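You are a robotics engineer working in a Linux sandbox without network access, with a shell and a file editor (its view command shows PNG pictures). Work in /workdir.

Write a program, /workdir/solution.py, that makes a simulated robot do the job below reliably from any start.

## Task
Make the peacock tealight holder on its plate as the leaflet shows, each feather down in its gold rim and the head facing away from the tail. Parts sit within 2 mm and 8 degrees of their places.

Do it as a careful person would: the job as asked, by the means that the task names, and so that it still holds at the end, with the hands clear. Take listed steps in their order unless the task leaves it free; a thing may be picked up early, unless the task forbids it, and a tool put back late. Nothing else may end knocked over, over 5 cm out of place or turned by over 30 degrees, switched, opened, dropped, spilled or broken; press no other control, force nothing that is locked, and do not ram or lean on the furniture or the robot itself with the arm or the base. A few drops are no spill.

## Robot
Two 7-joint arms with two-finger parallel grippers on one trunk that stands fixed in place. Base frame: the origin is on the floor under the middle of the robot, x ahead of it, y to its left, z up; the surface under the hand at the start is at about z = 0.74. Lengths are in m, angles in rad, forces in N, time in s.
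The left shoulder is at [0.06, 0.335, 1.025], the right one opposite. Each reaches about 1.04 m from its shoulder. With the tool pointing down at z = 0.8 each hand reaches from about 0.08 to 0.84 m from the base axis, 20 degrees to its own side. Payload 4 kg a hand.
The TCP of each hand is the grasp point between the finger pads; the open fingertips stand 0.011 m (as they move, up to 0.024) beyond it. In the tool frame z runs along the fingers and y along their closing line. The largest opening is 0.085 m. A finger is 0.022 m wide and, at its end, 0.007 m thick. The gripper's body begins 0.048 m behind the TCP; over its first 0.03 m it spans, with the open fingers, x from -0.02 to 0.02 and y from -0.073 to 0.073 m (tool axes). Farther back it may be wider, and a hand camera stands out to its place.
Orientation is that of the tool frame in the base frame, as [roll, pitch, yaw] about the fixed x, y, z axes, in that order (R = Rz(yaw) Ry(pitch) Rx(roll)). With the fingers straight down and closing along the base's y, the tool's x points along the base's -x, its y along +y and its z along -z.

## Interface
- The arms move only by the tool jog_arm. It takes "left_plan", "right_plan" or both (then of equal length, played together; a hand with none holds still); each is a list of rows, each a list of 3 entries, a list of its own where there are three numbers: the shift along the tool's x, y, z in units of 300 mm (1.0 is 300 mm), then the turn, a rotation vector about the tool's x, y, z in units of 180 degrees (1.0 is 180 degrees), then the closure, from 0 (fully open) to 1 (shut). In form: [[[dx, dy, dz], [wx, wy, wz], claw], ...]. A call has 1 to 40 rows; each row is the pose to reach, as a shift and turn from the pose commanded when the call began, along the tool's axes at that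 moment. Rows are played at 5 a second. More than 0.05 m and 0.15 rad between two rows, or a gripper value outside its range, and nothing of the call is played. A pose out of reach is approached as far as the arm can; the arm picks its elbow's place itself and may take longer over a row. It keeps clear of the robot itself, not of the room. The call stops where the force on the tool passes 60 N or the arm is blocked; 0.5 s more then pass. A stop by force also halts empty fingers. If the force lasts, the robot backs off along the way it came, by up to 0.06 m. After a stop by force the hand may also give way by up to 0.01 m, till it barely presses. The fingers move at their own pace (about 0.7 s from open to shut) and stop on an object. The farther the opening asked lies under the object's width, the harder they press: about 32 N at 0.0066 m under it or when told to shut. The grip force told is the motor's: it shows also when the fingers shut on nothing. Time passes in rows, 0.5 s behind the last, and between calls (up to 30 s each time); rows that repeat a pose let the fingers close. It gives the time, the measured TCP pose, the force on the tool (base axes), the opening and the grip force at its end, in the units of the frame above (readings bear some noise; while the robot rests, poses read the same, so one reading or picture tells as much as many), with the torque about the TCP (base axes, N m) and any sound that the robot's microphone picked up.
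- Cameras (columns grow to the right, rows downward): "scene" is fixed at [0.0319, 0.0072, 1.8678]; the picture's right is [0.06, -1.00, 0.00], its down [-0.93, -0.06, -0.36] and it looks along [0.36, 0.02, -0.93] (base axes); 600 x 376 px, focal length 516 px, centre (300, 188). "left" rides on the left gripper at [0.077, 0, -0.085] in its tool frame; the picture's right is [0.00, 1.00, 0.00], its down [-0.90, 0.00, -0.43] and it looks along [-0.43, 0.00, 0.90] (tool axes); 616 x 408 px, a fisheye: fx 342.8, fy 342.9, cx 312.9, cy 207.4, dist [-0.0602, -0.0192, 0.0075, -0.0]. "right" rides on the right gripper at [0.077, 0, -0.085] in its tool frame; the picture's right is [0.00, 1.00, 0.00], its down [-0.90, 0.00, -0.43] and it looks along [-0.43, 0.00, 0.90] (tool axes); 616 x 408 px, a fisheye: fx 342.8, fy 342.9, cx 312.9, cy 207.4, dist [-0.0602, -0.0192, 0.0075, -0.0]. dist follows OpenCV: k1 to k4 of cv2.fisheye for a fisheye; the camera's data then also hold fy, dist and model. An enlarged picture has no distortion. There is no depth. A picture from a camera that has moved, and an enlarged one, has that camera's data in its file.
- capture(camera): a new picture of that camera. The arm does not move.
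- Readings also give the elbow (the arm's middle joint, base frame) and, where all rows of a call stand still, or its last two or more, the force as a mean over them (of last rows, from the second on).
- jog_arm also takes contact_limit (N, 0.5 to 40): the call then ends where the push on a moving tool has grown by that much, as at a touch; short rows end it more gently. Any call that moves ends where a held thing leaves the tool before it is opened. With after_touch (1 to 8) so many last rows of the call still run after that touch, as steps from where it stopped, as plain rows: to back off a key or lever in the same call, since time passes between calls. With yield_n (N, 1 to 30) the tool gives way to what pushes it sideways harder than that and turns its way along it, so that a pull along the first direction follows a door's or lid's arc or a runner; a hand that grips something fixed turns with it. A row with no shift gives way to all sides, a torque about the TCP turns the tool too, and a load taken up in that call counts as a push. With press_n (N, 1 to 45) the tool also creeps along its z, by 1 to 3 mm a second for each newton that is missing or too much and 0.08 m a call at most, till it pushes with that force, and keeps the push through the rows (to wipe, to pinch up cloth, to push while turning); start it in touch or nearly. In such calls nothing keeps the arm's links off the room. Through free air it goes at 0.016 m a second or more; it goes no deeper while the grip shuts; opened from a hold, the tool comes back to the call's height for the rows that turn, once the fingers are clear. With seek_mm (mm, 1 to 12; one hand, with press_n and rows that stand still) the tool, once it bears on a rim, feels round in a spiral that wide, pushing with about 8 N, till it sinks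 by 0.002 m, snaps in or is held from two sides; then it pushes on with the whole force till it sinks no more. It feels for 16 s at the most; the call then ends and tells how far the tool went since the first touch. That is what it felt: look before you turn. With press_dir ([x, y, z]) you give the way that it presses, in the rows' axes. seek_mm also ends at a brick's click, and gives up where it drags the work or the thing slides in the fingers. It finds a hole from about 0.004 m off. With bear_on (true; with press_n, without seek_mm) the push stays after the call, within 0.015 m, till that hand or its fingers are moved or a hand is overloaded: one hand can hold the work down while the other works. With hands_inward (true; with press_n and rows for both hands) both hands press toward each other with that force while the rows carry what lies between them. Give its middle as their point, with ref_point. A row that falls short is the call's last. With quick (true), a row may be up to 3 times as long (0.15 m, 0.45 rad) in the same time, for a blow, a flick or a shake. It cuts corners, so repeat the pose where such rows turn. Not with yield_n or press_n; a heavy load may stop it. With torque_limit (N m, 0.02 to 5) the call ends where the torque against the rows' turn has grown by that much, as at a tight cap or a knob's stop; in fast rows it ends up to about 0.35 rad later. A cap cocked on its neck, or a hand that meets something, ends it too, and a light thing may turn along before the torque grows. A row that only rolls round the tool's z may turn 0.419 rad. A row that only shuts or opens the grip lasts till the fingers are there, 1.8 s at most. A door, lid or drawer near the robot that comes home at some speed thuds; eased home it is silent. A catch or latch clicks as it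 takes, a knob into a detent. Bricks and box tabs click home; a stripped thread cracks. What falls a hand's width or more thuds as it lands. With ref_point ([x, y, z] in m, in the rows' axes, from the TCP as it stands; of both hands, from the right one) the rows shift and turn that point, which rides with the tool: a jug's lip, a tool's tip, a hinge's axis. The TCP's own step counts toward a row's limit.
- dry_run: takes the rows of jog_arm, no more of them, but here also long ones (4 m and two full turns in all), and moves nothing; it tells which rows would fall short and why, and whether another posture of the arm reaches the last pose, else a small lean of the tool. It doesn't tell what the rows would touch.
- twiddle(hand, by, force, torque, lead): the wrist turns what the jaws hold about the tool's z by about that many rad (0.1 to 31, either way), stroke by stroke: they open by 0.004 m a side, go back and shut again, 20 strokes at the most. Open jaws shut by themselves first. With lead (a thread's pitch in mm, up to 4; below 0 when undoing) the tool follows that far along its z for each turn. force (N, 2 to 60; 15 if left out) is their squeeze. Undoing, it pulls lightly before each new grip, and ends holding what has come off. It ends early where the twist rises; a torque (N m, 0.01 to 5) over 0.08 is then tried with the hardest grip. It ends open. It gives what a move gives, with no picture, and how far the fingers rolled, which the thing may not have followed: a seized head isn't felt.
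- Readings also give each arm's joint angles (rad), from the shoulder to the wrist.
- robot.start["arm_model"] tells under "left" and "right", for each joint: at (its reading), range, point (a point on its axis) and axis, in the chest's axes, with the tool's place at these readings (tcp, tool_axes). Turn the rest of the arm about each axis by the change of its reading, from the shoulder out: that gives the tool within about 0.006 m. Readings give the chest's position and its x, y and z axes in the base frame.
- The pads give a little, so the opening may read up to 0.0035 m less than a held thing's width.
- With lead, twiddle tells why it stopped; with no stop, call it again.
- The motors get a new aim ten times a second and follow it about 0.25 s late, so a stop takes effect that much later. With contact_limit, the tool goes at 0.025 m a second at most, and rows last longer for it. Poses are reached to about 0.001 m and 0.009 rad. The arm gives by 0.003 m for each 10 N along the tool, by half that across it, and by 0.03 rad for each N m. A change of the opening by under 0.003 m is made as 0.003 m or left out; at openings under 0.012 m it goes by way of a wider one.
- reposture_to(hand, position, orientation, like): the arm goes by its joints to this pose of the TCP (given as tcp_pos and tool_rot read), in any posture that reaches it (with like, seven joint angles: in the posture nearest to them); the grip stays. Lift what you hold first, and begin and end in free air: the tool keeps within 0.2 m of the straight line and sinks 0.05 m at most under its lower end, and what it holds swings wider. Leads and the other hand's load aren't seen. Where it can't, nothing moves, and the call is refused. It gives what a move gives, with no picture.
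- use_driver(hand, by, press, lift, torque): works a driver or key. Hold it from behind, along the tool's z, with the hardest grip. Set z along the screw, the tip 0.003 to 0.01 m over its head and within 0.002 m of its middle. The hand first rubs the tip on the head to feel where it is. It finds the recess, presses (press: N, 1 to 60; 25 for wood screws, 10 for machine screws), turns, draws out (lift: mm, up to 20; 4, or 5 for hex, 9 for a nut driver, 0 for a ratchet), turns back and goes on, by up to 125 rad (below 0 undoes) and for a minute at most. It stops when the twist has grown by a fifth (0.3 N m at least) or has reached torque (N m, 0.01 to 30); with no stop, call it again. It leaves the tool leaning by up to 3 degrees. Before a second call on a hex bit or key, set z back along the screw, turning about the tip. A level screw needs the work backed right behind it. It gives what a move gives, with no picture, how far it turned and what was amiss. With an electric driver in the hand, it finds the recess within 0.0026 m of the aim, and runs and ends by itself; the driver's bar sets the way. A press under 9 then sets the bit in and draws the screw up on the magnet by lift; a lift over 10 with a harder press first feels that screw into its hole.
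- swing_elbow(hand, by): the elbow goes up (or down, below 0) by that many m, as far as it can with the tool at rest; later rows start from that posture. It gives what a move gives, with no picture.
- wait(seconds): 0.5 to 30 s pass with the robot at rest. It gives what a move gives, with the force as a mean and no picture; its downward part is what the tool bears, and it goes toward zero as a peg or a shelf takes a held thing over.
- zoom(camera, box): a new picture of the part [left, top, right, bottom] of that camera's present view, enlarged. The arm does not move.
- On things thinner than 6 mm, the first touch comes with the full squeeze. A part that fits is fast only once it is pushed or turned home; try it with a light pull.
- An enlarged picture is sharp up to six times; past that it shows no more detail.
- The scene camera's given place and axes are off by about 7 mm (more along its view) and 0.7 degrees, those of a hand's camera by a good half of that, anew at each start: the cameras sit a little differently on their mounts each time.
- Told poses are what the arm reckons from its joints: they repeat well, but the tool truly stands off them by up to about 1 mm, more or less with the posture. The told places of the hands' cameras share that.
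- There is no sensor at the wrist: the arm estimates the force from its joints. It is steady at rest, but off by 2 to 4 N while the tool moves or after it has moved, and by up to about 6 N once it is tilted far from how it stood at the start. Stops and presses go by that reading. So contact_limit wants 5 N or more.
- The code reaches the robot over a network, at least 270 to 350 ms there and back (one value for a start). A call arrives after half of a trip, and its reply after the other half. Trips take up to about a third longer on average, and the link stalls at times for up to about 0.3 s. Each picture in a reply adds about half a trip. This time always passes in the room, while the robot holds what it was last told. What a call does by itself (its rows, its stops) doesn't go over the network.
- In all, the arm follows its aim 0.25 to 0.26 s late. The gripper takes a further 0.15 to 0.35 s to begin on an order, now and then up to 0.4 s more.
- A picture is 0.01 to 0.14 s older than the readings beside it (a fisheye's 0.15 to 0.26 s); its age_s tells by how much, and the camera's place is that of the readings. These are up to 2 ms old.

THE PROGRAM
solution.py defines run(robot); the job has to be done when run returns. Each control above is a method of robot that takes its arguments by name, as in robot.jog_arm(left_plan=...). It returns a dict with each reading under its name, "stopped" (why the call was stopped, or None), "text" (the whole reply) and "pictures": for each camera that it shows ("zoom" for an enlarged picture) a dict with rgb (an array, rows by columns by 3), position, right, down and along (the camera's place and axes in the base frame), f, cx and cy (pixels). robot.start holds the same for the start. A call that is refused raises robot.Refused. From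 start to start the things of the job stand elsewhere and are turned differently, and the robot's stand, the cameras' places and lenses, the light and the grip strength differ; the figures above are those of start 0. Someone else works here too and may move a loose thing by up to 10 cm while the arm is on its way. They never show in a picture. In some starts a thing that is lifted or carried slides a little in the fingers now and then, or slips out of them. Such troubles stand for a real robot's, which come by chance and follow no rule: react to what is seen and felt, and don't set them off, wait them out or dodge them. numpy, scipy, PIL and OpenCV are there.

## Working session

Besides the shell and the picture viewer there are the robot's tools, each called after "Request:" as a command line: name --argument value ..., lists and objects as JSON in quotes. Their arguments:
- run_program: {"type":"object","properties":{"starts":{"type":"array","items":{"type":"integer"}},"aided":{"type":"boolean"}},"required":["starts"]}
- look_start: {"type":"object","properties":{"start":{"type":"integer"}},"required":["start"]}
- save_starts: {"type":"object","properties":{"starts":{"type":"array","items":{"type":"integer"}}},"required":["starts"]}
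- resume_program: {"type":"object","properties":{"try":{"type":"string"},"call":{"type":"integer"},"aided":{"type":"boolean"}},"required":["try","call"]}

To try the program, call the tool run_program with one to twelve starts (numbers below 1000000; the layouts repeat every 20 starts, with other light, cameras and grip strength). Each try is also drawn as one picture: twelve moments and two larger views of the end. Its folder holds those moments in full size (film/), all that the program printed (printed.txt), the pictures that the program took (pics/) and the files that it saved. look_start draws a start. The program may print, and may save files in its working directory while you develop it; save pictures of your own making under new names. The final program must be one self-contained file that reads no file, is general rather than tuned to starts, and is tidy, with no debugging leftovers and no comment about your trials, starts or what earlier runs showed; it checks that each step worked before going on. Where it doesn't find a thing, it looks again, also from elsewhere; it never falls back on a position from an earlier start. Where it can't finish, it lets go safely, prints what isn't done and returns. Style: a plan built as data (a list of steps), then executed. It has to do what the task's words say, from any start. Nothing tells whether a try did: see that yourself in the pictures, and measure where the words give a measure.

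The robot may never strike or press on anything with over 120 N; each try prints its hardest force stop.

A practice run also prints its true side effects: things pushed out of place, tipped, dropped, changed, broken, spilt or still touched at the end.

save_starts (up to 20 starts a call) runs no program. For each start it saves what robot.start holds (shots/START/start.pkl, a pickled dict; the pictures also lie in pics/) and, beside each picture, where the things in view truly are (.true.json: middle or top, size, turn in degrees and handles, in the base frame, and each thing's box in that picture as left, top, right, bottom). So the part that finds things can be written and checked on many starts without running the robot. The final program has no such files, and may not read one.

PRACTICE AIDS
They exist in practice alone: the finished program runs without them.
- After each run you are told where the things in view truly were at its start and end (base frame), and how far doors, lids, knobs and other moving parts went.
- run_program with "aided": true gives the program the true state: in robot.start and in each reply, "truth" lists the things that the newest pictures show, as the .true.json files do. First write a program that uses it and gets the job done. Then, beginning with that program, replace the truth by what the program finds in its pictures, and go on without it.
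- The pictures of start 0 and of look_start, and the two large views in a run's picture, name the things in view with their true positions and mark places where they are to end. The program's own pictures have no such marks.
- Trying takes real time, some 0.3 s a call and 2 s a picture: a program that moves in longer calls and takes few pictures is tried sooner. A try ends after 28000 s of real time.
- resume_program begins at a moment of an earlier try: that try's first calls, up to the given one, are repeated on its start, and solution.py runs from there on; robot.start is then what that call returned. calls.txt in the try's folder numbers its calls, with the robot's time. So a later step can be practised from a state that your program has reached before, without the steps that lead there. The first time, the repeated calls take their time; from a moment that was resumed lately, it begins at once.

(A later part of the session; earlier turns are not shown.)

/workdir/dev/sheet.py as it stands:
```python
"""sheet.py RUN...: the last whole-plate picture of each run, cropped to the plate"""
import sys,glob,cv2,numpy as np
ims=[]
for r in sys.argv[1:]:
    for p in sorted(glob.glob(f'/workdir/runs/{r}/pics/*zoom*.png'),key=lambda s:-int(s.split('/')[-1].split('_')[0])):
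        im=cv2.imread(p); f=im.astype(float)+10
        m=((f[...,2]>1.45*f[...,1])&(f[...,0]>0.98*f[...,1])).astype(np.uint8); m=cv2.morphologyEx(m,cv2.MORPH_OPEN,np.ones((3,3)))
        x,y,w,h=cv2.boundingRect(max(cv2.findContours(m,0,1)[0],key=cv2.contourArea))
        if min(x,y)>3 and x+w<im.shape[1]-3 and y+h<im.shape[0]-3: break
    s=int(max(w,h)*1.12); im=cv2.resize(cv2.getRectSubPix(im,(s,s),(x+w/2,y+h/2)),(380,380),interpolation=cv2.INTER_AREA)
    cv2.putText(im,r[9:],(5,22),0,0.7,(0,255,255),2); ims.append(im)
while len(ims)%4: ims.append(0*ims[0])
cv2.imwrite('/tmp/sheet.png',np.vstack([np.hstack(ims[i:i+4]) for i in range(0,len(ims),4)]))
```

Request:
run_program --starts '[300,302,307,309,314,316,318,319,301,305]'

```text
start 300: the program ran to its end; ended at 1313 s after 693 calls; force stops 0; side effects: none; picture: runs/042_start300/film.png
truly, at the start (base frame, m): peacock plate middle [0.412, 0.025, 0.772], turned -90.0 degrees; purple silk bangle middle [0.254, -0.163, 0.756], turned 89.0 degrees; gold silk bangle middle [0.373, -0.188, 0.756], turned -2.0 degrees; purple silk bangle middle [0.497, -0.361, 0.745], turned -144.0 degrees; candle cup middle [0.235, -0.047, 0.757], turned -100.0 degrees; tealight middle [0.533, -0.16, 0.759], turned -172.0 degrees; peacock head middle [0.405, -0.365, 0.78], turned 1.0 degrees; large teal feather middle [0.459, 0.187, 0.757], turned -48.0 degrees; large blue feather middle [0.538, 0.264, 0.757], turned 10.0 degrees; large teal feather middle [0.28, 0.414, 0.746], turned -98.0 degrees; large blue feather middle [0.232, 0.014, 0.749], turned 94.0 degrees; large teal feather middle [0.336, 0.409, 0.746], turned 32.0 degrees; large blue feather middle [0.305, 0.329, 0.757], turned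 123.0 degrees; large teal feather middle [0.347, 0.224, 0.757], turned 65.0 degrees; small green feather middle [0.255, 0.125, 0.757], turned -32.0 degrees; small green feather middle [0.223, 0.344, 0.746], turned -113.0 degrees
truly, at the end (base frame, m): peacock plate middle [0.413, 0.025, 0.772], turned -90.0 degrees; purple silk bangle middle [0.395, 0.026, 0.768], turned 89.0 degrees; gold silk bangle middle [0.394, 0.026, 0.778], turned -1.0 degrees; purple silk bangle middle [0.395, 0.025, 0.788], turned -144.0 degrees; candle cup middle [0.395, 0.026, 0.794], turned -100.0 degrees; tealight middle [0.395, 0.026, 0.806], turned -157.0 degrees; peacock head middle [0.329, 0.025, 0.803], turned -91.0 degrees; large teal feather middle [0.395, -0.072, 0.769], turned -91.0 degrees; large blue feather middle [0.444, -0.059, 0.769], turned -61.0 degrees; large teal feather middle [0.395, 0.124, 0.769], turned 90.0 degrees; large blue feather middle [0.493, 0.025, 0.769], turned -1.0 degrees; large teal feather middle [0.48, 0.074, 0.769], turned 30.0 degrees; large blue feather middle [0.444, 0.11, 0.769], turned 60.0 degrees; large teal feather middle [0.48, -0.024, 0.769], turned -30.0 degrees; small green feather middle [0.444, -0.013, 0.769], turned -38.0 degrees; small green feather middle [0.41, 0.085, 0.769], turned 76.0 degrees
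small green feather in inner rim 1: the small green feather is no longer where it was
The peacock tealight holder is finished.

start 302: the program ran to its end; ended at 1324 s after 717 calls; force stops 0; side effects: none; picture: runs/042_start302/film.png
truly, at the start (base frame, m): peacock plate middle [0.513, -0.025, 0.772], turned -90.0 degrees; purple silk bangle middle [0.354, -0.208, 0.756], turned 90.0 degrees; gold silk bangle middle [0.354, -0.325, 0.756], turned 33.0 degrees; purple silk bangle middle [0.495, -0.315, 0.756], turned -90.0 degrees; candle cup middle [0.507, -0.235, 0.761], turned 178.0 degrees; tealight middle [0.57, -0.241, 0.759], turned -122.0 degrees; peacock head middle [0.553, -0.388, 0.78], turned 57.0 degrees; large teal feather middle [0.594, 0.154, 0.757], turned -17.0 degrees; large blue feather middle [0.616, 0.224, 0.757], turned -74.0 degrees; large teal feather middle [0.507, 0.275, 0.757], turned -103.0 degrees; large blue feather middle [0.673, 0.278, 0.746], turned 62.0 degrees; large teal feather middle [0.426, 0.273, 0.757], turned -118.0 degrees; large blue feather middle [0.401, 0.369, 0.746], turned -141.0 degrees; large teal feather middle [0.453, 0.203, 0.757], turned 91.0 degrees; small green feather middle [0.336, 0.017, 0.746], turned -102.0 degrees; small green feather middle [0.354, -0.044, 0.757], turned -116.0 degrees
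truly, at the end (base frame, m): peacock plate middle [0.513, -0.025, 0.772], turned -90.0 degrees; purple silk bangle middle [0.494, -0.024, 0.768], turned 92.0 degrees; gold silk bangle middle [0.494, -0.026, 0.778], turned 32.0 degrees; purple silk bangle middle [0.495, -0.025, 0.788], turned -85.0 degrees; candle cup middle [0.495, -0.024, 0.794], turned 178.0 degrees; tealight middle [0.495, -0.025, 0.806], turned -123.0 degrees; peacock head middle [0.429, -0.025, 0.803], turned -91.0 degrees; large teal feather middle [0.58, -0.074, 0.769], turned -32.0 degrees; large blue feather middle [0.544, -0.11, 0.769], turned -62.0 degrees; large teal feather middle [0.58, 0.024, 0.769], turned 32.0 degrees; large blue feather middle [0.594, -0.025, 0.769], turned 0.0 degrees; large teal feather middle [0.495, 0.074, 0.769], turned 90.0 degrees; large blue feather middle [0.544, 0.06, 0.769], turned 59.0 degrees; large teal feather middle [0.495, -0.123, 0.769], turned -92.0 degrees; small green feather middle [0.51, 0.035, 0.769], turned 76.0 degrees; small green feather middle [0.51, -0.085, 0.769], turned -76.0 degrees
small green feather in inner rim 4: the small green feather slipped out of the fingers
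The peacock tealight holder is finished.

start 307: the program ran to its end; ended at 1346 s after 697 calls; force stops 0; side effects: none; picture: runs/042_start307/film.png
truly, at the start (base frame, m): peacock plate middle [0.513, -0.025, 0.772], turned -90.0 degrees; purple silk bangle middle [0.357, -0.02, 0.756], turned 89.0 degrees; gold silk bangle middle [0.379, -0.374, 0.756], turned 48.0 degrees; purple silk bangle middle [0.53, -0.294, 0.756], turned 5.0 degrees; candle cup middle [0.359, -0.234, 0.761], turned 101.0 degrees; tealight middle [0.627, -0.223, 0.759], turned -38.0 degrees; peacock head middle [0.574, -0.388, 0.78], turned 14.0 degrees; large teal feather middle [0.577, 0.141, 0.757], turned -161.0 degrees; large blue feather middle [0.638, 0.157, 0.757], turned -99.0 degrees; large teal feather middle [0.512, 0.317, 0.757], turned -65.0 degrees; large blue feather middle [0.338, 0.061, 0.752], turned -34.0 degrees; large teal feather middle [0.578, 0.319, 0.757], turned 155.0 degrees; large blue feather middle [0.441, 0.252, 0.757], turned -153.0 degrees; large teal feather middle [0.332, 0.115, 0.757], turned -179.0 degrees; small green feather middle [0.403, 0.143, 0.757], turned -10.0 degrees; small green feather middle [0.491, 0.213, 0.757], turned 20.0 degrees
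truly, at the end (base frame, m): peacock plate middle [0.513, -0.025, 0.772], turned -90.0 degrees; purple silk bangle middle [0.494, -0.024, 0.768], turned 90.0 degrees; gold silk bangle middle [0.496, -0.026, 0.778], turned 48.0 degrees; purple silk bangle middle [0.495, -0.025, 0.788], turned 5.0 degrees; candle cup middle [0.495, -0.025, 0.794], turned 101.0 degrees; tealight middle [0.495, -0.025, 0.806], turned -38.0 degrees; peacock head middle [0.429, -0.025, 0.803], turned -90.0 degrees; large teal feather middle [0.58, -0.074, 0.769], turned -31.0 degrees; large blue feather middle [0.544, -0.11, 0.769], turned -61.0 degrees; large teal feather middle [0.58, 0.024, 0.769], turned 31.0 degrees; large blue feather middle [0.593, -0.025, 0.769], turned 0.0 degrees; large teal feather middle [0.495, 0.073, 0.769], turned 90.0 degrees; large blue feather middle [0.544, 0.06, 0.769], turned 60.0 degrees; large teal feather middle [0.495, -0.123, 0.769], turned -90.0 degrees; small green feather middle [0.544, -0.063, 0.769], turned -39.0 degrees; small green feather middle [0.557, -0.025, 0.769], turned 0.0 degrees
The peacock tealight holder is finished.

start 309: the program ran to its end; ended at 1445 s after 706 calls; force stops 0; side effects: none; picture: runs/042_start309/film.png
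truly, at the start (base frame, m): peacock plate middle [0.463, 0.025, 0.772], turned -90.0 degrees; purple silk bangle middle [0.291, -0.002, 0.754], turned 173.0 degrees; gold silk bangle middle [0.292, -0.322, 0.751], turned -54.0 degrees; purple silk bangle middle [0.418, -0.266, 0.756], turned -107.0 degrees; candle cup middle [0.478, -0.174, 0.761], turned -84.0 degrees; tealight middle [0.617, -0.227, 0.748], turned 117.0 degrees; peacock head middle [0.54, -0.303, 0.791], turned 26.0 degrees; large teal feather middle [0.65, 0.28, 0.746], turned 78.0 degrees; large blue feather middle [0.579, 0.266, 0.757], turned 139.0 degrees; large teal feather middle [0.533, 0.404, 0.746], turned -133.0 degrees; large blue feather middle [0.331, 0.246, 0.757], turned 140.0 degrees; large teal feather middle [0.374, 0.326, 0.757], turned -71.0 degrees; large blue feather middle [0.49, 0.337, 0.757], turned -30.0 degrees; large teal feather middle [0.478, 0.271, 0.757], turned -35.0 degrees; small green feather middle [0.588, 0.328, 0.757], turned -97.0 degrees; small green feather middle [0.381, 0.268, 0.757], turned -155.0 degrees
truly, at the end (base frame, m): peacock plate middle [0.463, 0.025, 0.772], turned -90.0 degrees; purple silk bangle middle [0.445, 0.024, 0.768], turned 172.0 degrees; gold silk bangle middle [0.445, 0.024, 0.778], turned -53.0 degrees; purple silk bangle middle [0.445, 0.025, 0.788], turned -107.0 degrees; candle cup middle [0.446, 0.025, 0.794], turned -84.0 degrees; tealight middle [0.445, 0.026, 0.806], turned 118.0 degrees; peacock head middle [0.379, 0.025, 0.803], turned -93.0 degrees; large teal feather middle [0.53, 0.074, 0.769], turned 30.0 degrees; large blue feather middle [0.495, -0.06, 0.769], turned -61.0 degrees; large teal feather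 middle [0.445, 0.123, 0.769], turned 91.0 degrees; large blue feather middle [0.543, 0.025, 0.769], turned 0.0 degrees; large teal feather middle [0.531, -0.024, 0.769], turned -32.0 degrees; large blue feather middle [0.495, 0.11, 0.769], turned 61.0 degrees; large teal feather middle [0.445, -0.073, 0.769], turned -90.0 degrees; small green feather middle [0.508, 0.025, 0.769], turned 2.0 degrees; small green feather middle [0.46, -0.035, 0.769], turned -76.0 degrees
small green feather in inner rim 2: the small green feather is no longer where it was
The peacock tealight holder is finished.

start 314: the program ran to its end; ended at 1356 s after 779 calls; force stops 0; side effects: none; picture: runs/042_start314/film.png
truly, at the start (base frame, m): peacock plate middle [0.513, -0.125, 0.772], turned -90.0 degrees; purple silk bangle middle [0.336, -0.184, 0.753], turned 39.0 degrees; gold silk bangle middle [0.375, -0.402, 0.756], turned -125.0 degrees; purple silk bangle middle [0.597, -0.494, 0.751], turned -131.0 degrees; candle cup middle [0.519, -0.347, 0.761], turned -87.0 degrees; tealight middle [0.649, -0.379, 0.756], turned -34.0 degrees; peacock head middle [0.555, -0.423, 0.791], turned 5.0 degrees; large teal feather middle [0.594, 0.054, 0.757], turned -17.0 degrees; large blue feather middle [0.594, 0.115, 0.757], turned 12.0 degrees; large teal feather middle [0.508, 0.167, 0.757], turned 128.0 degrees; large blue feather middle [0.358, 0.194, 0.757], turned 84.0 degrees; large teal feather middle [0.428, 0.276, 0.746], turned -169.0 degrees; large blue feather middle [0.45, 0.148, 0.757], turned 105.0 degrees; large teal feather middle [0.356, -0.069, 0.757], turned -123.0 degrees; small green feather middle [0.659, 0.202, 0.746],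 turned -116.0 degrees; small green feather middle [0.483, 0.085, 0.757], turned 121.0 degrees
truly, at the end (base frame, m): peacock plate middle [0.513, -0.125, 0.772], turned -90.0 degrees; purple silk bangle middle [0.495, -0.126, 0.768], turned 39.0 degrees; gold silk bangle middle [0.494, -0.124, 0.778], turned -128.0 degrees; purple silk bangle middle [0.495, -0.125, 0.788], turned -127.0 degrees; candle cup middle [0.495, -0.124, 0.794], turned -88.0 degrees; tealight middle [0.495, -0.125, 0.806], turned -29.0 degrees; peacock head middle [0.429, -0.125, 0.803], turned -90.0 degrees; large teal feather middle [0.496, -0.223, 0.769], turned -90.0 degrees; large blue feather middle [0.545, -0.21, 0.769], turned -60.0 degrees; large teal feather middle [0.58, -0.076, 0.769], turned 30.0 degrees; large blue feather middle [0.544, -0.039, 0.769], turned 60.0 degrees; large teal feather middle [0.495, -0.026, 0.769], turned 89.0 degrees; large blue feather middle [0.593, -0.124, 0.769], turned -1.0 degrees; large teal feather middle [0.58, -0.173, 0.769], turned -30.0 degrees; small green feather middle [0.511, -0.064, 0.769], turned 77.0 degrees; small green feather middle [0.545, -0.163, 0.769], turned -37.0 degrees
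small green feather in inner rim 5: the small green feather is no longer where it was
large teal feather in outer rim 1: the large teal feather has moved in the fingers
purple bangle number 3 on the post: the purple bangle has moved in the fingers
peacock head in its socket: the peacock head has moved in the fingers
The peacock tealight holder is finished.

start 316: the program ran to its end; ended at 1546 s after 809 calls; force stops 0; side effects: none; picture: runs/042_start316/film.png
truly, at the start (base frame, m): peacock plate middle [0.579, -0.177, 0.772], turned 94.0 degrees; purple silk bangle middle [0.396, -0.375, 0.756], turned 129.0 degrees; gold silk bangle middle [0.456, -0.494, 0.756], turned 49.0 degrees; purple silk bangle middle [0.577, -0.567, 0.745], turned 29.0 degrees; candle cup middle [0.545, -0.37, 0.761], turned -90.0 degrees; tealight middle [0.656, -0.407, 0.759], turned 25.0 degrees; peacock head middle [0.593, -0.471, 0.791], turned 107.0 degrees; large teal feather middle [0.644, 0.004, 0.757], turned -17.0 degrees; large blue feather middle [0.787, 0.058, 0.746], turned 56.0 degrees; large teal feather middle [0.592, 0.227, 0.746], turned 9.0 degrees; large blue feather middle [0.417, -0.089, 0.757], turned 7.0 degrees; large teal feather middle [0.639, 0.199, 0.746], turned 155.0 degrees; large blue feather middle [0.536, 0.127, 0.757], turned -153.0 degrees; large teal feather middle [0.462, 0.059, 0.757], turned -92.0 degrees; small green feather middle [0.415, -0.048, 0.757], turned -169.0 degrees; small green feather middle [0.419, -0.17, 0.757], turned 126.0 degrees
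truly, at the end (base frame, m): peacock plate middle [0.579, -0.177, 0.772], turned 94.0 degrees; purple silk bangle middle [0.595, -0.176, 0.768], turned 175.0 degrees; gold silk bangle middle [0.596, -0.175, 0.778], turned 50.0 degrees; purple silk bangle middle [0.596, -0.175, 0.788], turned 30.0 degrees; candle cup middle [0.596, -0.176, 0.794], turned -90.0 degrees; tealight middle [0.597, -0.175, 0.806], turned 19.0 degrees; peacock head middle [0.662, -0.172, 0.803], turned 94.0 degrees; large teal feather middle [0.589, -0.078, 0.769], turned 95.0 degrees; large blue feather middle [0.553, -0.263, 0.769], turned -116.0 degrees; large teal feather middle [0.603, -0.273, 0.769], turned -86.0 degrees; large blue feather middle [0.541, -0.094, 0.769], turned 124.0 degrees; large teal feather middle [0.515, -0.23, 0.769], turned -146.0 degrees; large blue feather middle [0.498, -0.182, 0.769], turned -176.0 degrees; large teal feather middle [0.508, -0.133, 0.769], turned 154.0 degrees; small green feather middle [0.578, -0.117, 0.769], turned 108.0 degrees; small green feather middle [0.545, -0.141, 0.769], turned 146.0 degrees
purple bangle number 1 on the post: the purple bangle slipped out of the fingers
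purple bangle number 1 on the post: the purple bangle slipped out of the fingers
purple bangle number 3 on the post: the purple bangle slipped out of the fingers
purple bangle number 3 on the post: the purple bangle has moved in the fingers
candle cup in the post: the candle cup is no longer where it was
candle cup in the post: the candle cup is no longer where it was
The peacock tealight holder is finished.

start 318: the program ran to its end; ended at 1229 s after 663 calls; force stops 0; side effects: none; picture: runs/042_start318/film.png
truly, at the start (base frame, m): peacock plate middle [0.463, -0.075, 0.772], turned -90.0 degrees; purple silk bangle middle [0.288, -0.217, 0.753], turned -174.0 degrees; gold silk bangle middle [0.397, -0.26, 0.756], turned 4.0 degrees; purple silk bangle middle [0.488, -0.381, 0.756], turned 175.0 degrees; candle cup middle [0.29, -0.042, 0.759], turned 143.0 degrees; tealight middle [0.515, -0.247, 0.759], turned 13.0 degrees; peacock head middle [0.455, -0.458, 0.78], turned -112.0 degrees; large teal feather middle [0.603, 0.202, 0.752], turned 14.0 degrees; large blue feather middle [0.536, 0.084, 0.757], turned -73.0 degrees; large teal feather middle [0.501, 0.321, 0.746], turned -157.0 degrees; large blue feather middle [0.452, 0.084, 0.757], turned 38.0 degrees; large teal feather middle [0.364, 0.245, 0.757], turned 29.0 degrees; large blue feather middle [0.547, 0.233, 0.757], turned -98.0 degrees; large teal feather middle [0.286, 0.065, 0.752], turned 133.0 degrees; small green feather middle [0.345, 0.168, 0.757], turned -3.0 degrees; small green feather middle [0.463, 0.178, 0.757], turned 44.0 degrees
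truly, at the end (base frame, m): peacock plate middle [0.463, -0.075, 0.772], turned -90.0 degrees; purple silk bangle middle [0.446, -0.076, 0.768], turned -173.0 degrees; gold silk bangle middle [0.445, -0.075, 0.778], turned 6.0 degrees; purple silk bangle middle [0.445, -0.075, 0.788], turned 179.0 degrees; candle cup middle [0.446, -0.075, 0.794], turned 148.0 degrees; tealight middle [0.446, -0.075, 0.806], turned 13.0 degrees; peacock head middle [0.38, -0.075, 0.803], turned -89.0 degrees; large teal feather middle [0.53, -0.124, 0.769], turned -30.0 degrees; large blue feather middle [0.494, -0.16, 0.769], turned -61.0 degrees; large teal feather middle [0.445, 0.023, 0.769], turned 91.0 degrees; large blue feather middle [0.544, -0.075, 0.769], turned 0.0 degrees; large teal feather middle [0.531, -0.026, 0.769], turned 30.0 degrees; large blue feather middle [0.495, 0.01, 0.769], turned 61.0 degrees; large teal feather middle [0.446, -0.173, 0.769], turned -90.0 degrees; small green feather middle [0.494, -0.113, 0.769], turned -38.0 degrees; small green feather middle [0.508, -0.074, 0.769], turned 0.0 degrees
The peacock tealight holder is finished.

start 319: the program ran to its end; ended at 1220 s after 677 calls; force stops 0; side effects: none; picture: runs/042_start319/film.png
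truly, at the start (base frame, m): peacock plate middle [0.513, -0.125, 0.772], turned -90.0 degrees; purple silk bangle middle [0.395, -0.315, 0.756], turned -90.0 degrees; gold silk bangle middle [0.363, -0.406, 0.756], turned 171.0 degrees; purple silk bangle middle [0.474, -0.494, 0.751], turned 164.0 degrees; candle cup middle [0.51, -0.317, 0.761], turned 109.0 degrees; tealight middle [0.6, -0.331, 0.759], turned 108.0 degrees; peacock head middle [0.56, -0.448, 0.791], turned -14.0 degrees; large teal feather middle [0.726, 0.099, 0.746], turned -33.0 degrees; large blue feather middle [0.608, 0.076, 0.757], turned 43.0 degrees; large teal feather middle [0.533, 0.238, 0.749], turned -18.0 degrees; large blue feather middle [0.361, 0.206, 0.757], turned -172.0 degrees; large teal feather middle [0.458, 0.234, 0.75], turned -157.0 degrees; large blue feather middle [0.502, 0.172, 0.757], turned -152.0 degrees; large teal feather middle [0.424, 0.087, 0.757], turned -90.0 degrees; small green feather middle [0.536, 0.042, 0.757], turned -141.0 degrees; small green feather middle [0.377, -0.223, 0.757], turned -32.0 degrees
truly, at the end (base frame, m): peacock plate middle [0.513, -0.125, 0.772], turned -90.0 degrees; purple silk bangle middle [0.495, -0.125, 0.768], turned -91.0 degrees; gold silk bangle middle [0.494, -0.125, 0.778], turned 166.0 degrees; purple silk bangle middle [0.495, -0.125, 0.788], turned 166.0 degrees; candle cup middle [0.496, -0.125, 0.794], turned 108.0 degrees; tealight middle [0.495, -0.125, 0.806], turned 108.0 degrees; peacock head middle [0.429, -0.125, 0.803], turned -87.0 degrees; large teal feather middle [0.495, -0.027, 0.769], turned 90.0 degrees; large blue feather middle [0.544, -0.209, 0.769], turned -60.0 degrees; large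 teal feather middle [0.58, -0.173, 0.769], turned -30.0 degrees; large blue feather middle [0.544, -0.04, 0.769], turned 61.0 degrees; large teal feather middle [0.58, -0.076, 0.769], turned 30.0 degrees; large blue feather middle [0.593, -0.124, 0.769], turned 0.0 degrees; large teal feather middle [0.495, -0.223, 0.769], turned -90.0 degrees; small green feather middle [0.557, -0.125, 0.769], turned 0.0 degrees; small green feather middle [0.51, -0.185, 0.769], turned -75.0 degrees
large teal feather in outer rim 3: the large teal feather is no longer where it was
purple bangle number 1 on the post: the purple bangle slipped out of the fingers
The peacock tealight holder is finished.

start 301: the program ran to its end; ended at 1415 s after 737 calls; force stops 0; side effects: none; picture: runs/042_start301/film.png
truly, at the start (base frame, m): peacock plate middle [0.413, -0.175, 0.772], turned -90.0 degrees; purple silk bangle middle [0.242, -0.163, 0.754], turned 149.0 degrees; gold silk bangle middle [0.254, -0.282, 0.756], turned -10.0 degrees; purple silk bangle middle [0.451, -0.538, 0.752], turned 149.0 degrees; candle cup middle [0.339, -0.377, 0.761], turned -124.0 degrees; tealight middle [0.58, -0.436, 0.748], turned -164.0 degrees; peacock head middle [0.392, -0.45, 0.791], turned -142.0 degrees; large teal feather middle [0.532, 0.006, 0.757], turned 38.0 degrees; large blue feather middle [0.559, 0.069, 0.749], turned -110.0 degrees; large teal feather middle [0.488, 0.096, 0.757], turned -75.0 degrees; large blue feather middle [0.406, -0.006, 0.757], turned 142.0 degrees; large teal feather middle [0.423, 0.221, 0.746], turned -50.0 degrees; large blue feather middle [0.278, 0.222, 0.746], turned 111.0 degrees; large teal feather middle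 [0.266, -0.01, 0.757], turned 82.0 degrees; small green feather middle [0.339, 0.011, 0.757], turned 131.0 degrees; small green feather middle [0.34, 0.076, 0.757], turned 11.0 degrees
truly, at the end (base frame, m): peacock plate middle [0.413, -0.175, 0.772], turned -90.0 degrees; purple silk bangle middle [0.395, -0.174, 0.768], turned 151.0 degrees; gold silk bangle middle [0.395, -0.175, 0.778], turned -7.0 degrees; purple silk bangle middle [0.395, -0.175, 0.788], turned 149.0 degrees; candle cup middle [0.396, -0.175, 0.794], turned -124.0 degrees; tealight middle [0.396, -0.175, 0.806], turned -134.0 degrees; peacock head middle [0.33, -0.175, 0.803], turned -90.0 degrees; large teal feather middle [0.48, -0.223, 0.769], turned -31.0 degrees; large blue feather middle [0.494, -0.175, 0.769], turned 0.0 degrees; large teal feather middle [0.48, -0.125, 0.769], turned 28.0 degrees; large blue feather middle [0.445, -0.26, 0.769], turned -59.0 degrees; large teal feather middle [0.395, -0.076, 0.769], turned 90.0 degrees; large blue feather middle [0.444, -0.09, 0.769], turned 62.0 degrees; large teal feather middle [0.395, -0.273, 0.769], turned -89.0 degrees; small green feather middle [0.444, -0.213, 0.769], turned -38.0 degrees; small green feather middle [0.458, -0.174, 0.769], turned 0.0 degrees
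small green feather in inner rim 5: the small green feather is no longer where it was
The peacock tealight holder is finished.

start 305: the program ran to its end; ended at 1435 s after 733 calls; force stops 0; side effects: none; picture: runs/042_start305/film.png
truly, at the start (base frame, m): peacock plate middle [0.513, -0.125, 0.772], turned -90.0 degrees; purple silk bangle middle [0.341, -0.324, 0.754], turned 34.0 degrees; gold silk bangle middle [0.386, -0.439, 0.756], turned 94.0 degrees; purple silk bangle middle [0.486, -0.455, 0.756], turned 93.0 degrees; candle cup middle [0.534, -0.31, 0.761], turned -84.0 degrees; tealight middle [0.602, -0.34, 0.759], turned -109.0 degrees; peacock head middle [0.515, -0.391, 0.791], turned -27.0 degrees; large teal feather middle [0.583, 0.055, 0.757], turned 123.0 degrees; large blue feather middle [0.734, 0.101, 0.746], turned 24.0 degrees; large teal feather middle [0.443, 0.272, 0.746], turned 13.0 degrees; large blue feather middle [0.628, 0.201, 0.757], turned 119.0 degrees; large teal feather middle [0.421, 0.197, 0.757], turned 148.0 degrees; large blue feather middle [0.587, 0.27, 0.746], turned -80.0 degrees; large teal feather middle [0.367, -0.011, 0.757], turned -175.0 degrees; small green feather middle [0.529, 0.078, 0.757], turned -41.0 degrees; small green feather middle [0.37, -0.09, 0.757], turned -132.0 degrees
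truly, at the end (base frame, m): peacock plate middle [0.513, -0.125, 0.772], turned -90.0 degrees; purple silk bangle middle [0.496, -0.126, 0.768], turned 31.0 degrees; gold silk bangle middle [0.494, -0.125, 0.778], turned 93.0 degrees; purple silk bangle middle [0.495, -0.125, 0.788], turned 93.0 degrees; candle cup middle [0.495, -0.124, 0.794], turned -85.0 degrees; tealight middle [0.495, -0.125, 0.806], turned -108.0 degrees; peacock head middle [0.429, -0.125, 0.803], turned -90.0 degrees; large teal feather middle [0.581, -0.174, 0.769], turned -30.0 degrees; large blue feather middle [0.593, -0.124, 0.769], turned 0.0 degrees; large teal feather middle [0.496, -0.027, 0.769], turned 90.0 degrees; large blue feather middle [0.544, -0.21, 0.769], turned -60.0 degrees; large teal feather middle [0.58, -0.075, 0.769], turned 30.0 degrees; large blue feather middle [0.545, -0.04, 0.769], turned 60.0 degrees; large teal feather middle [0.496, -0.223, 0.769], turned -90.0 degrees; small green feather middle [0.544, -0.163, 0.769], turned -38.0 degrees; small green feather middle [0.51, -0.185, 0.769], turned -76.0 degrees
The peacock tealight holder is finished.
```

```bash
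cd /workdir; cat > dev/judge.py <<'E'
"""judge.py: true end places (mm x y z, degrees; in the order of the reply) measured against the plate"""
import sys,numpy as np
N='plate purple gold purple cup tealight head teal blue teal blue teal blue teal green green'.split()
for line in sys.stdin:
    s,rest=line.split(':'); T=[np.array(t.split(),float) for t in rest.split(';')]; assert len(T)==16
    tail=np.radians(T[0][3]+90); d=lambda a:np.array([np.cos(a),np.sin(a)]); post=T[0][:2]-17.5*d(tail); out=[]
    for n,t in zip(N[1:],T[1:]):
        if n in('green','teal','blue'):
            c=[(post+(62.3 if n=='green' else 98.3)*d(tail+np.radians(g)),np.degrees(tail)+g,769,g) for g in {'green':(-76,-38,0,38,76),'teal':(-90,-30,30,90),'blue':(-60,0,60)}[n]]
        elif n=='head': c=[(post-66*d(tail),T[0][3],803,0)]
        else: c=[(post,t[3],z,z) for z in {'purple':(768,788),'gold':(778,),'cup':(794,),'tealight':(806,)}[n]]
        out.append(min((np.hypot(np.linalg.norm(t[:2]-q),t[2]-z),abs((t[3]-y+180)%360-180),n,g) for q,y,z,g in c))
    a,b=max(out),max(out,key=lambda o:o[1])
    print(s,f'worst {a[0]:.1f} mm ({a[2]}), {b[1]:.0f} deg ({b[2]}), distinct places {len({o[2:] for o in out})}/15')
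E
python dev/judge.py <<'E'
300:413 25 772 -90;395 26 768 0;394 26 778 0;395 25 788 0;395 26 794 0;395 26 806 0;329 25 803 -91;395 -72 769 -91;444 -59 769 -61;395 124 769 90;493 25 769 -1;480 74 769 30;444 110 769 60;480 -24 769 -30;444 -13 769 -38;410 85 769 76
302:513 -25 772 -90;494 -24 768 0;494 -26 778 0;495 -25 788 0;495 -24 794 0;495 -25 806 0;429 -25 803 -91;580 -74 769 -32;544 -110 769 -62;580 24 769 32;594 -25 769 0;495 74 769 90;544 60 769 59;495 -123 769 -92;510 35 769 76;510 -85 769 -76
307:513 -25 772 -90;494 -24 768 0;496 -26 778 0;495 -25 788 0;495 -25 794 0;495 -25 806 0;429 -25 803 -90;580 -74 769 -31;544 -110 769 -61;580 24 769 31;593 -25 769 0;495 73 769 90;544 60 769 60;495 -123 769 -90;544 -63 769 -39;557 -25 769 0
309:463 25 772 -90;445 24 768 0;445 24 778 0;445 25 788 0;446 25 794 0;445 26 806 0;379 25 803 -93;530 74 769 30;495 -60 769 -61;445 123 769 91;543 25 769 0;531 -24 769 -32;495 110 769 61;445 -73 769 -90;508 25 769 2;460 -35 769 -76
314:513 -125 772 -90;495 -126 768 0;494 -124 778 0;495 -125 788 0;495 -124 794 0;495 -125 806 0;429 -125 803 -90;496 -223 769 -90;545 -210 769 -60;580 -76 769 30;544 -39 769 60;495 -26 769 89;593 -124 769 -1;580 -173 769 -30;511 -64 769 77;545 -163 769 -37
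316:579 -177 772 94;595 -176 768 0;596 -175 778 0;596 -175 788 0;596 -176 794 0;597 -175 806 0;662 -172 803 94;589 -78 769 95;553 -263 769 -116;603 -273 769 -86;541 -94 769 124;515 -230 769 -146;498 -182 769 -176;508 -133 769 154;578 -117 769 108;545 -141 769 146
318:463 -75 772 -90;446 -76 768 0;445 -75 778 0;445 -75 788 0;446 -75 794 0;446 -75 806 0;380 -75 803 -89;530 -124 769 -30;494 -160 769 -61;445 23 769 91;544 -75 769 0;531 -26 769 30;495 10 769 61;446 -173 769 -90;494 -113 769 -38;508 -74 769 0
319:513 -125 772 -90;495 -125 768 0;494 -125 778 0;495 -125 788 0;496 -125 794 0;495 -125 806 0;429 -125 803 -87;495 -27 769 90;544 -209 769 -60;580 -173 769 -30;544 -40 769 61;580 -76 769 30;593 -124 769 0;495 -223 769 -90;557 -125 769 0;510 -185 769 -75
301:413 -175 772 -90;395 -174 768 0;395 -175 778 0;395 -175 788 0;396 -175 794 0;396 -175 806 0;330 -175 803 -90;480 -223 769 -31;494 -175 769 0;480 -125 769 28;445 -260 769 -59;395 -76 769 90;444 -90 769 62;395 -273 769 -89;444 -213 769 -38;458 -174 769 0
305:513 -125 772 -90;496 -126 768 0;494 -125 778 0;495 -125 788 0;495 -124 794 0;495 -125 806 0;429 -125 803 -90;581 -174 769 -30;593 -124 769 0;496 -27 769 90;544 -210 769 -60;580 -75 769 30;545 -40 769 60;496 -223 769 -90;544 -163 769 -38;510 -185 769 -76
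E
python dev/sheet.py $(ls runs | grep ^042)
```

```text
300 worst 1.8 mm (gold), 1 deg (head), distinct places 15/15
302 worst 1.8 mm (purple), 2 deg (teal), distinct places 15/15
307 worst 1.8 mm (purple), 1 deg (teal), distinct places 15/15
309 worst 1.1 mm (tealight), 3 deg (head), distinct places 15/15
314 worst 1.8 mm (gold), 1 deg (teal), distinct places 15/15
316 worst 1.5 mm (purple), 1 deg (teal), distinct places 15/15
318 worst 1.1 mm (purple), 1 deg (head), distinct places 15/15
319 worst 1.5 mm (gold), 3 deg (head), distinct places 15/15
301 worst 1.3 mm (teal), 2 deg (teal), distinct places 15/15
305 worst 1.5 mm (gold), 0 deg (purple), distinct places 15/15
```

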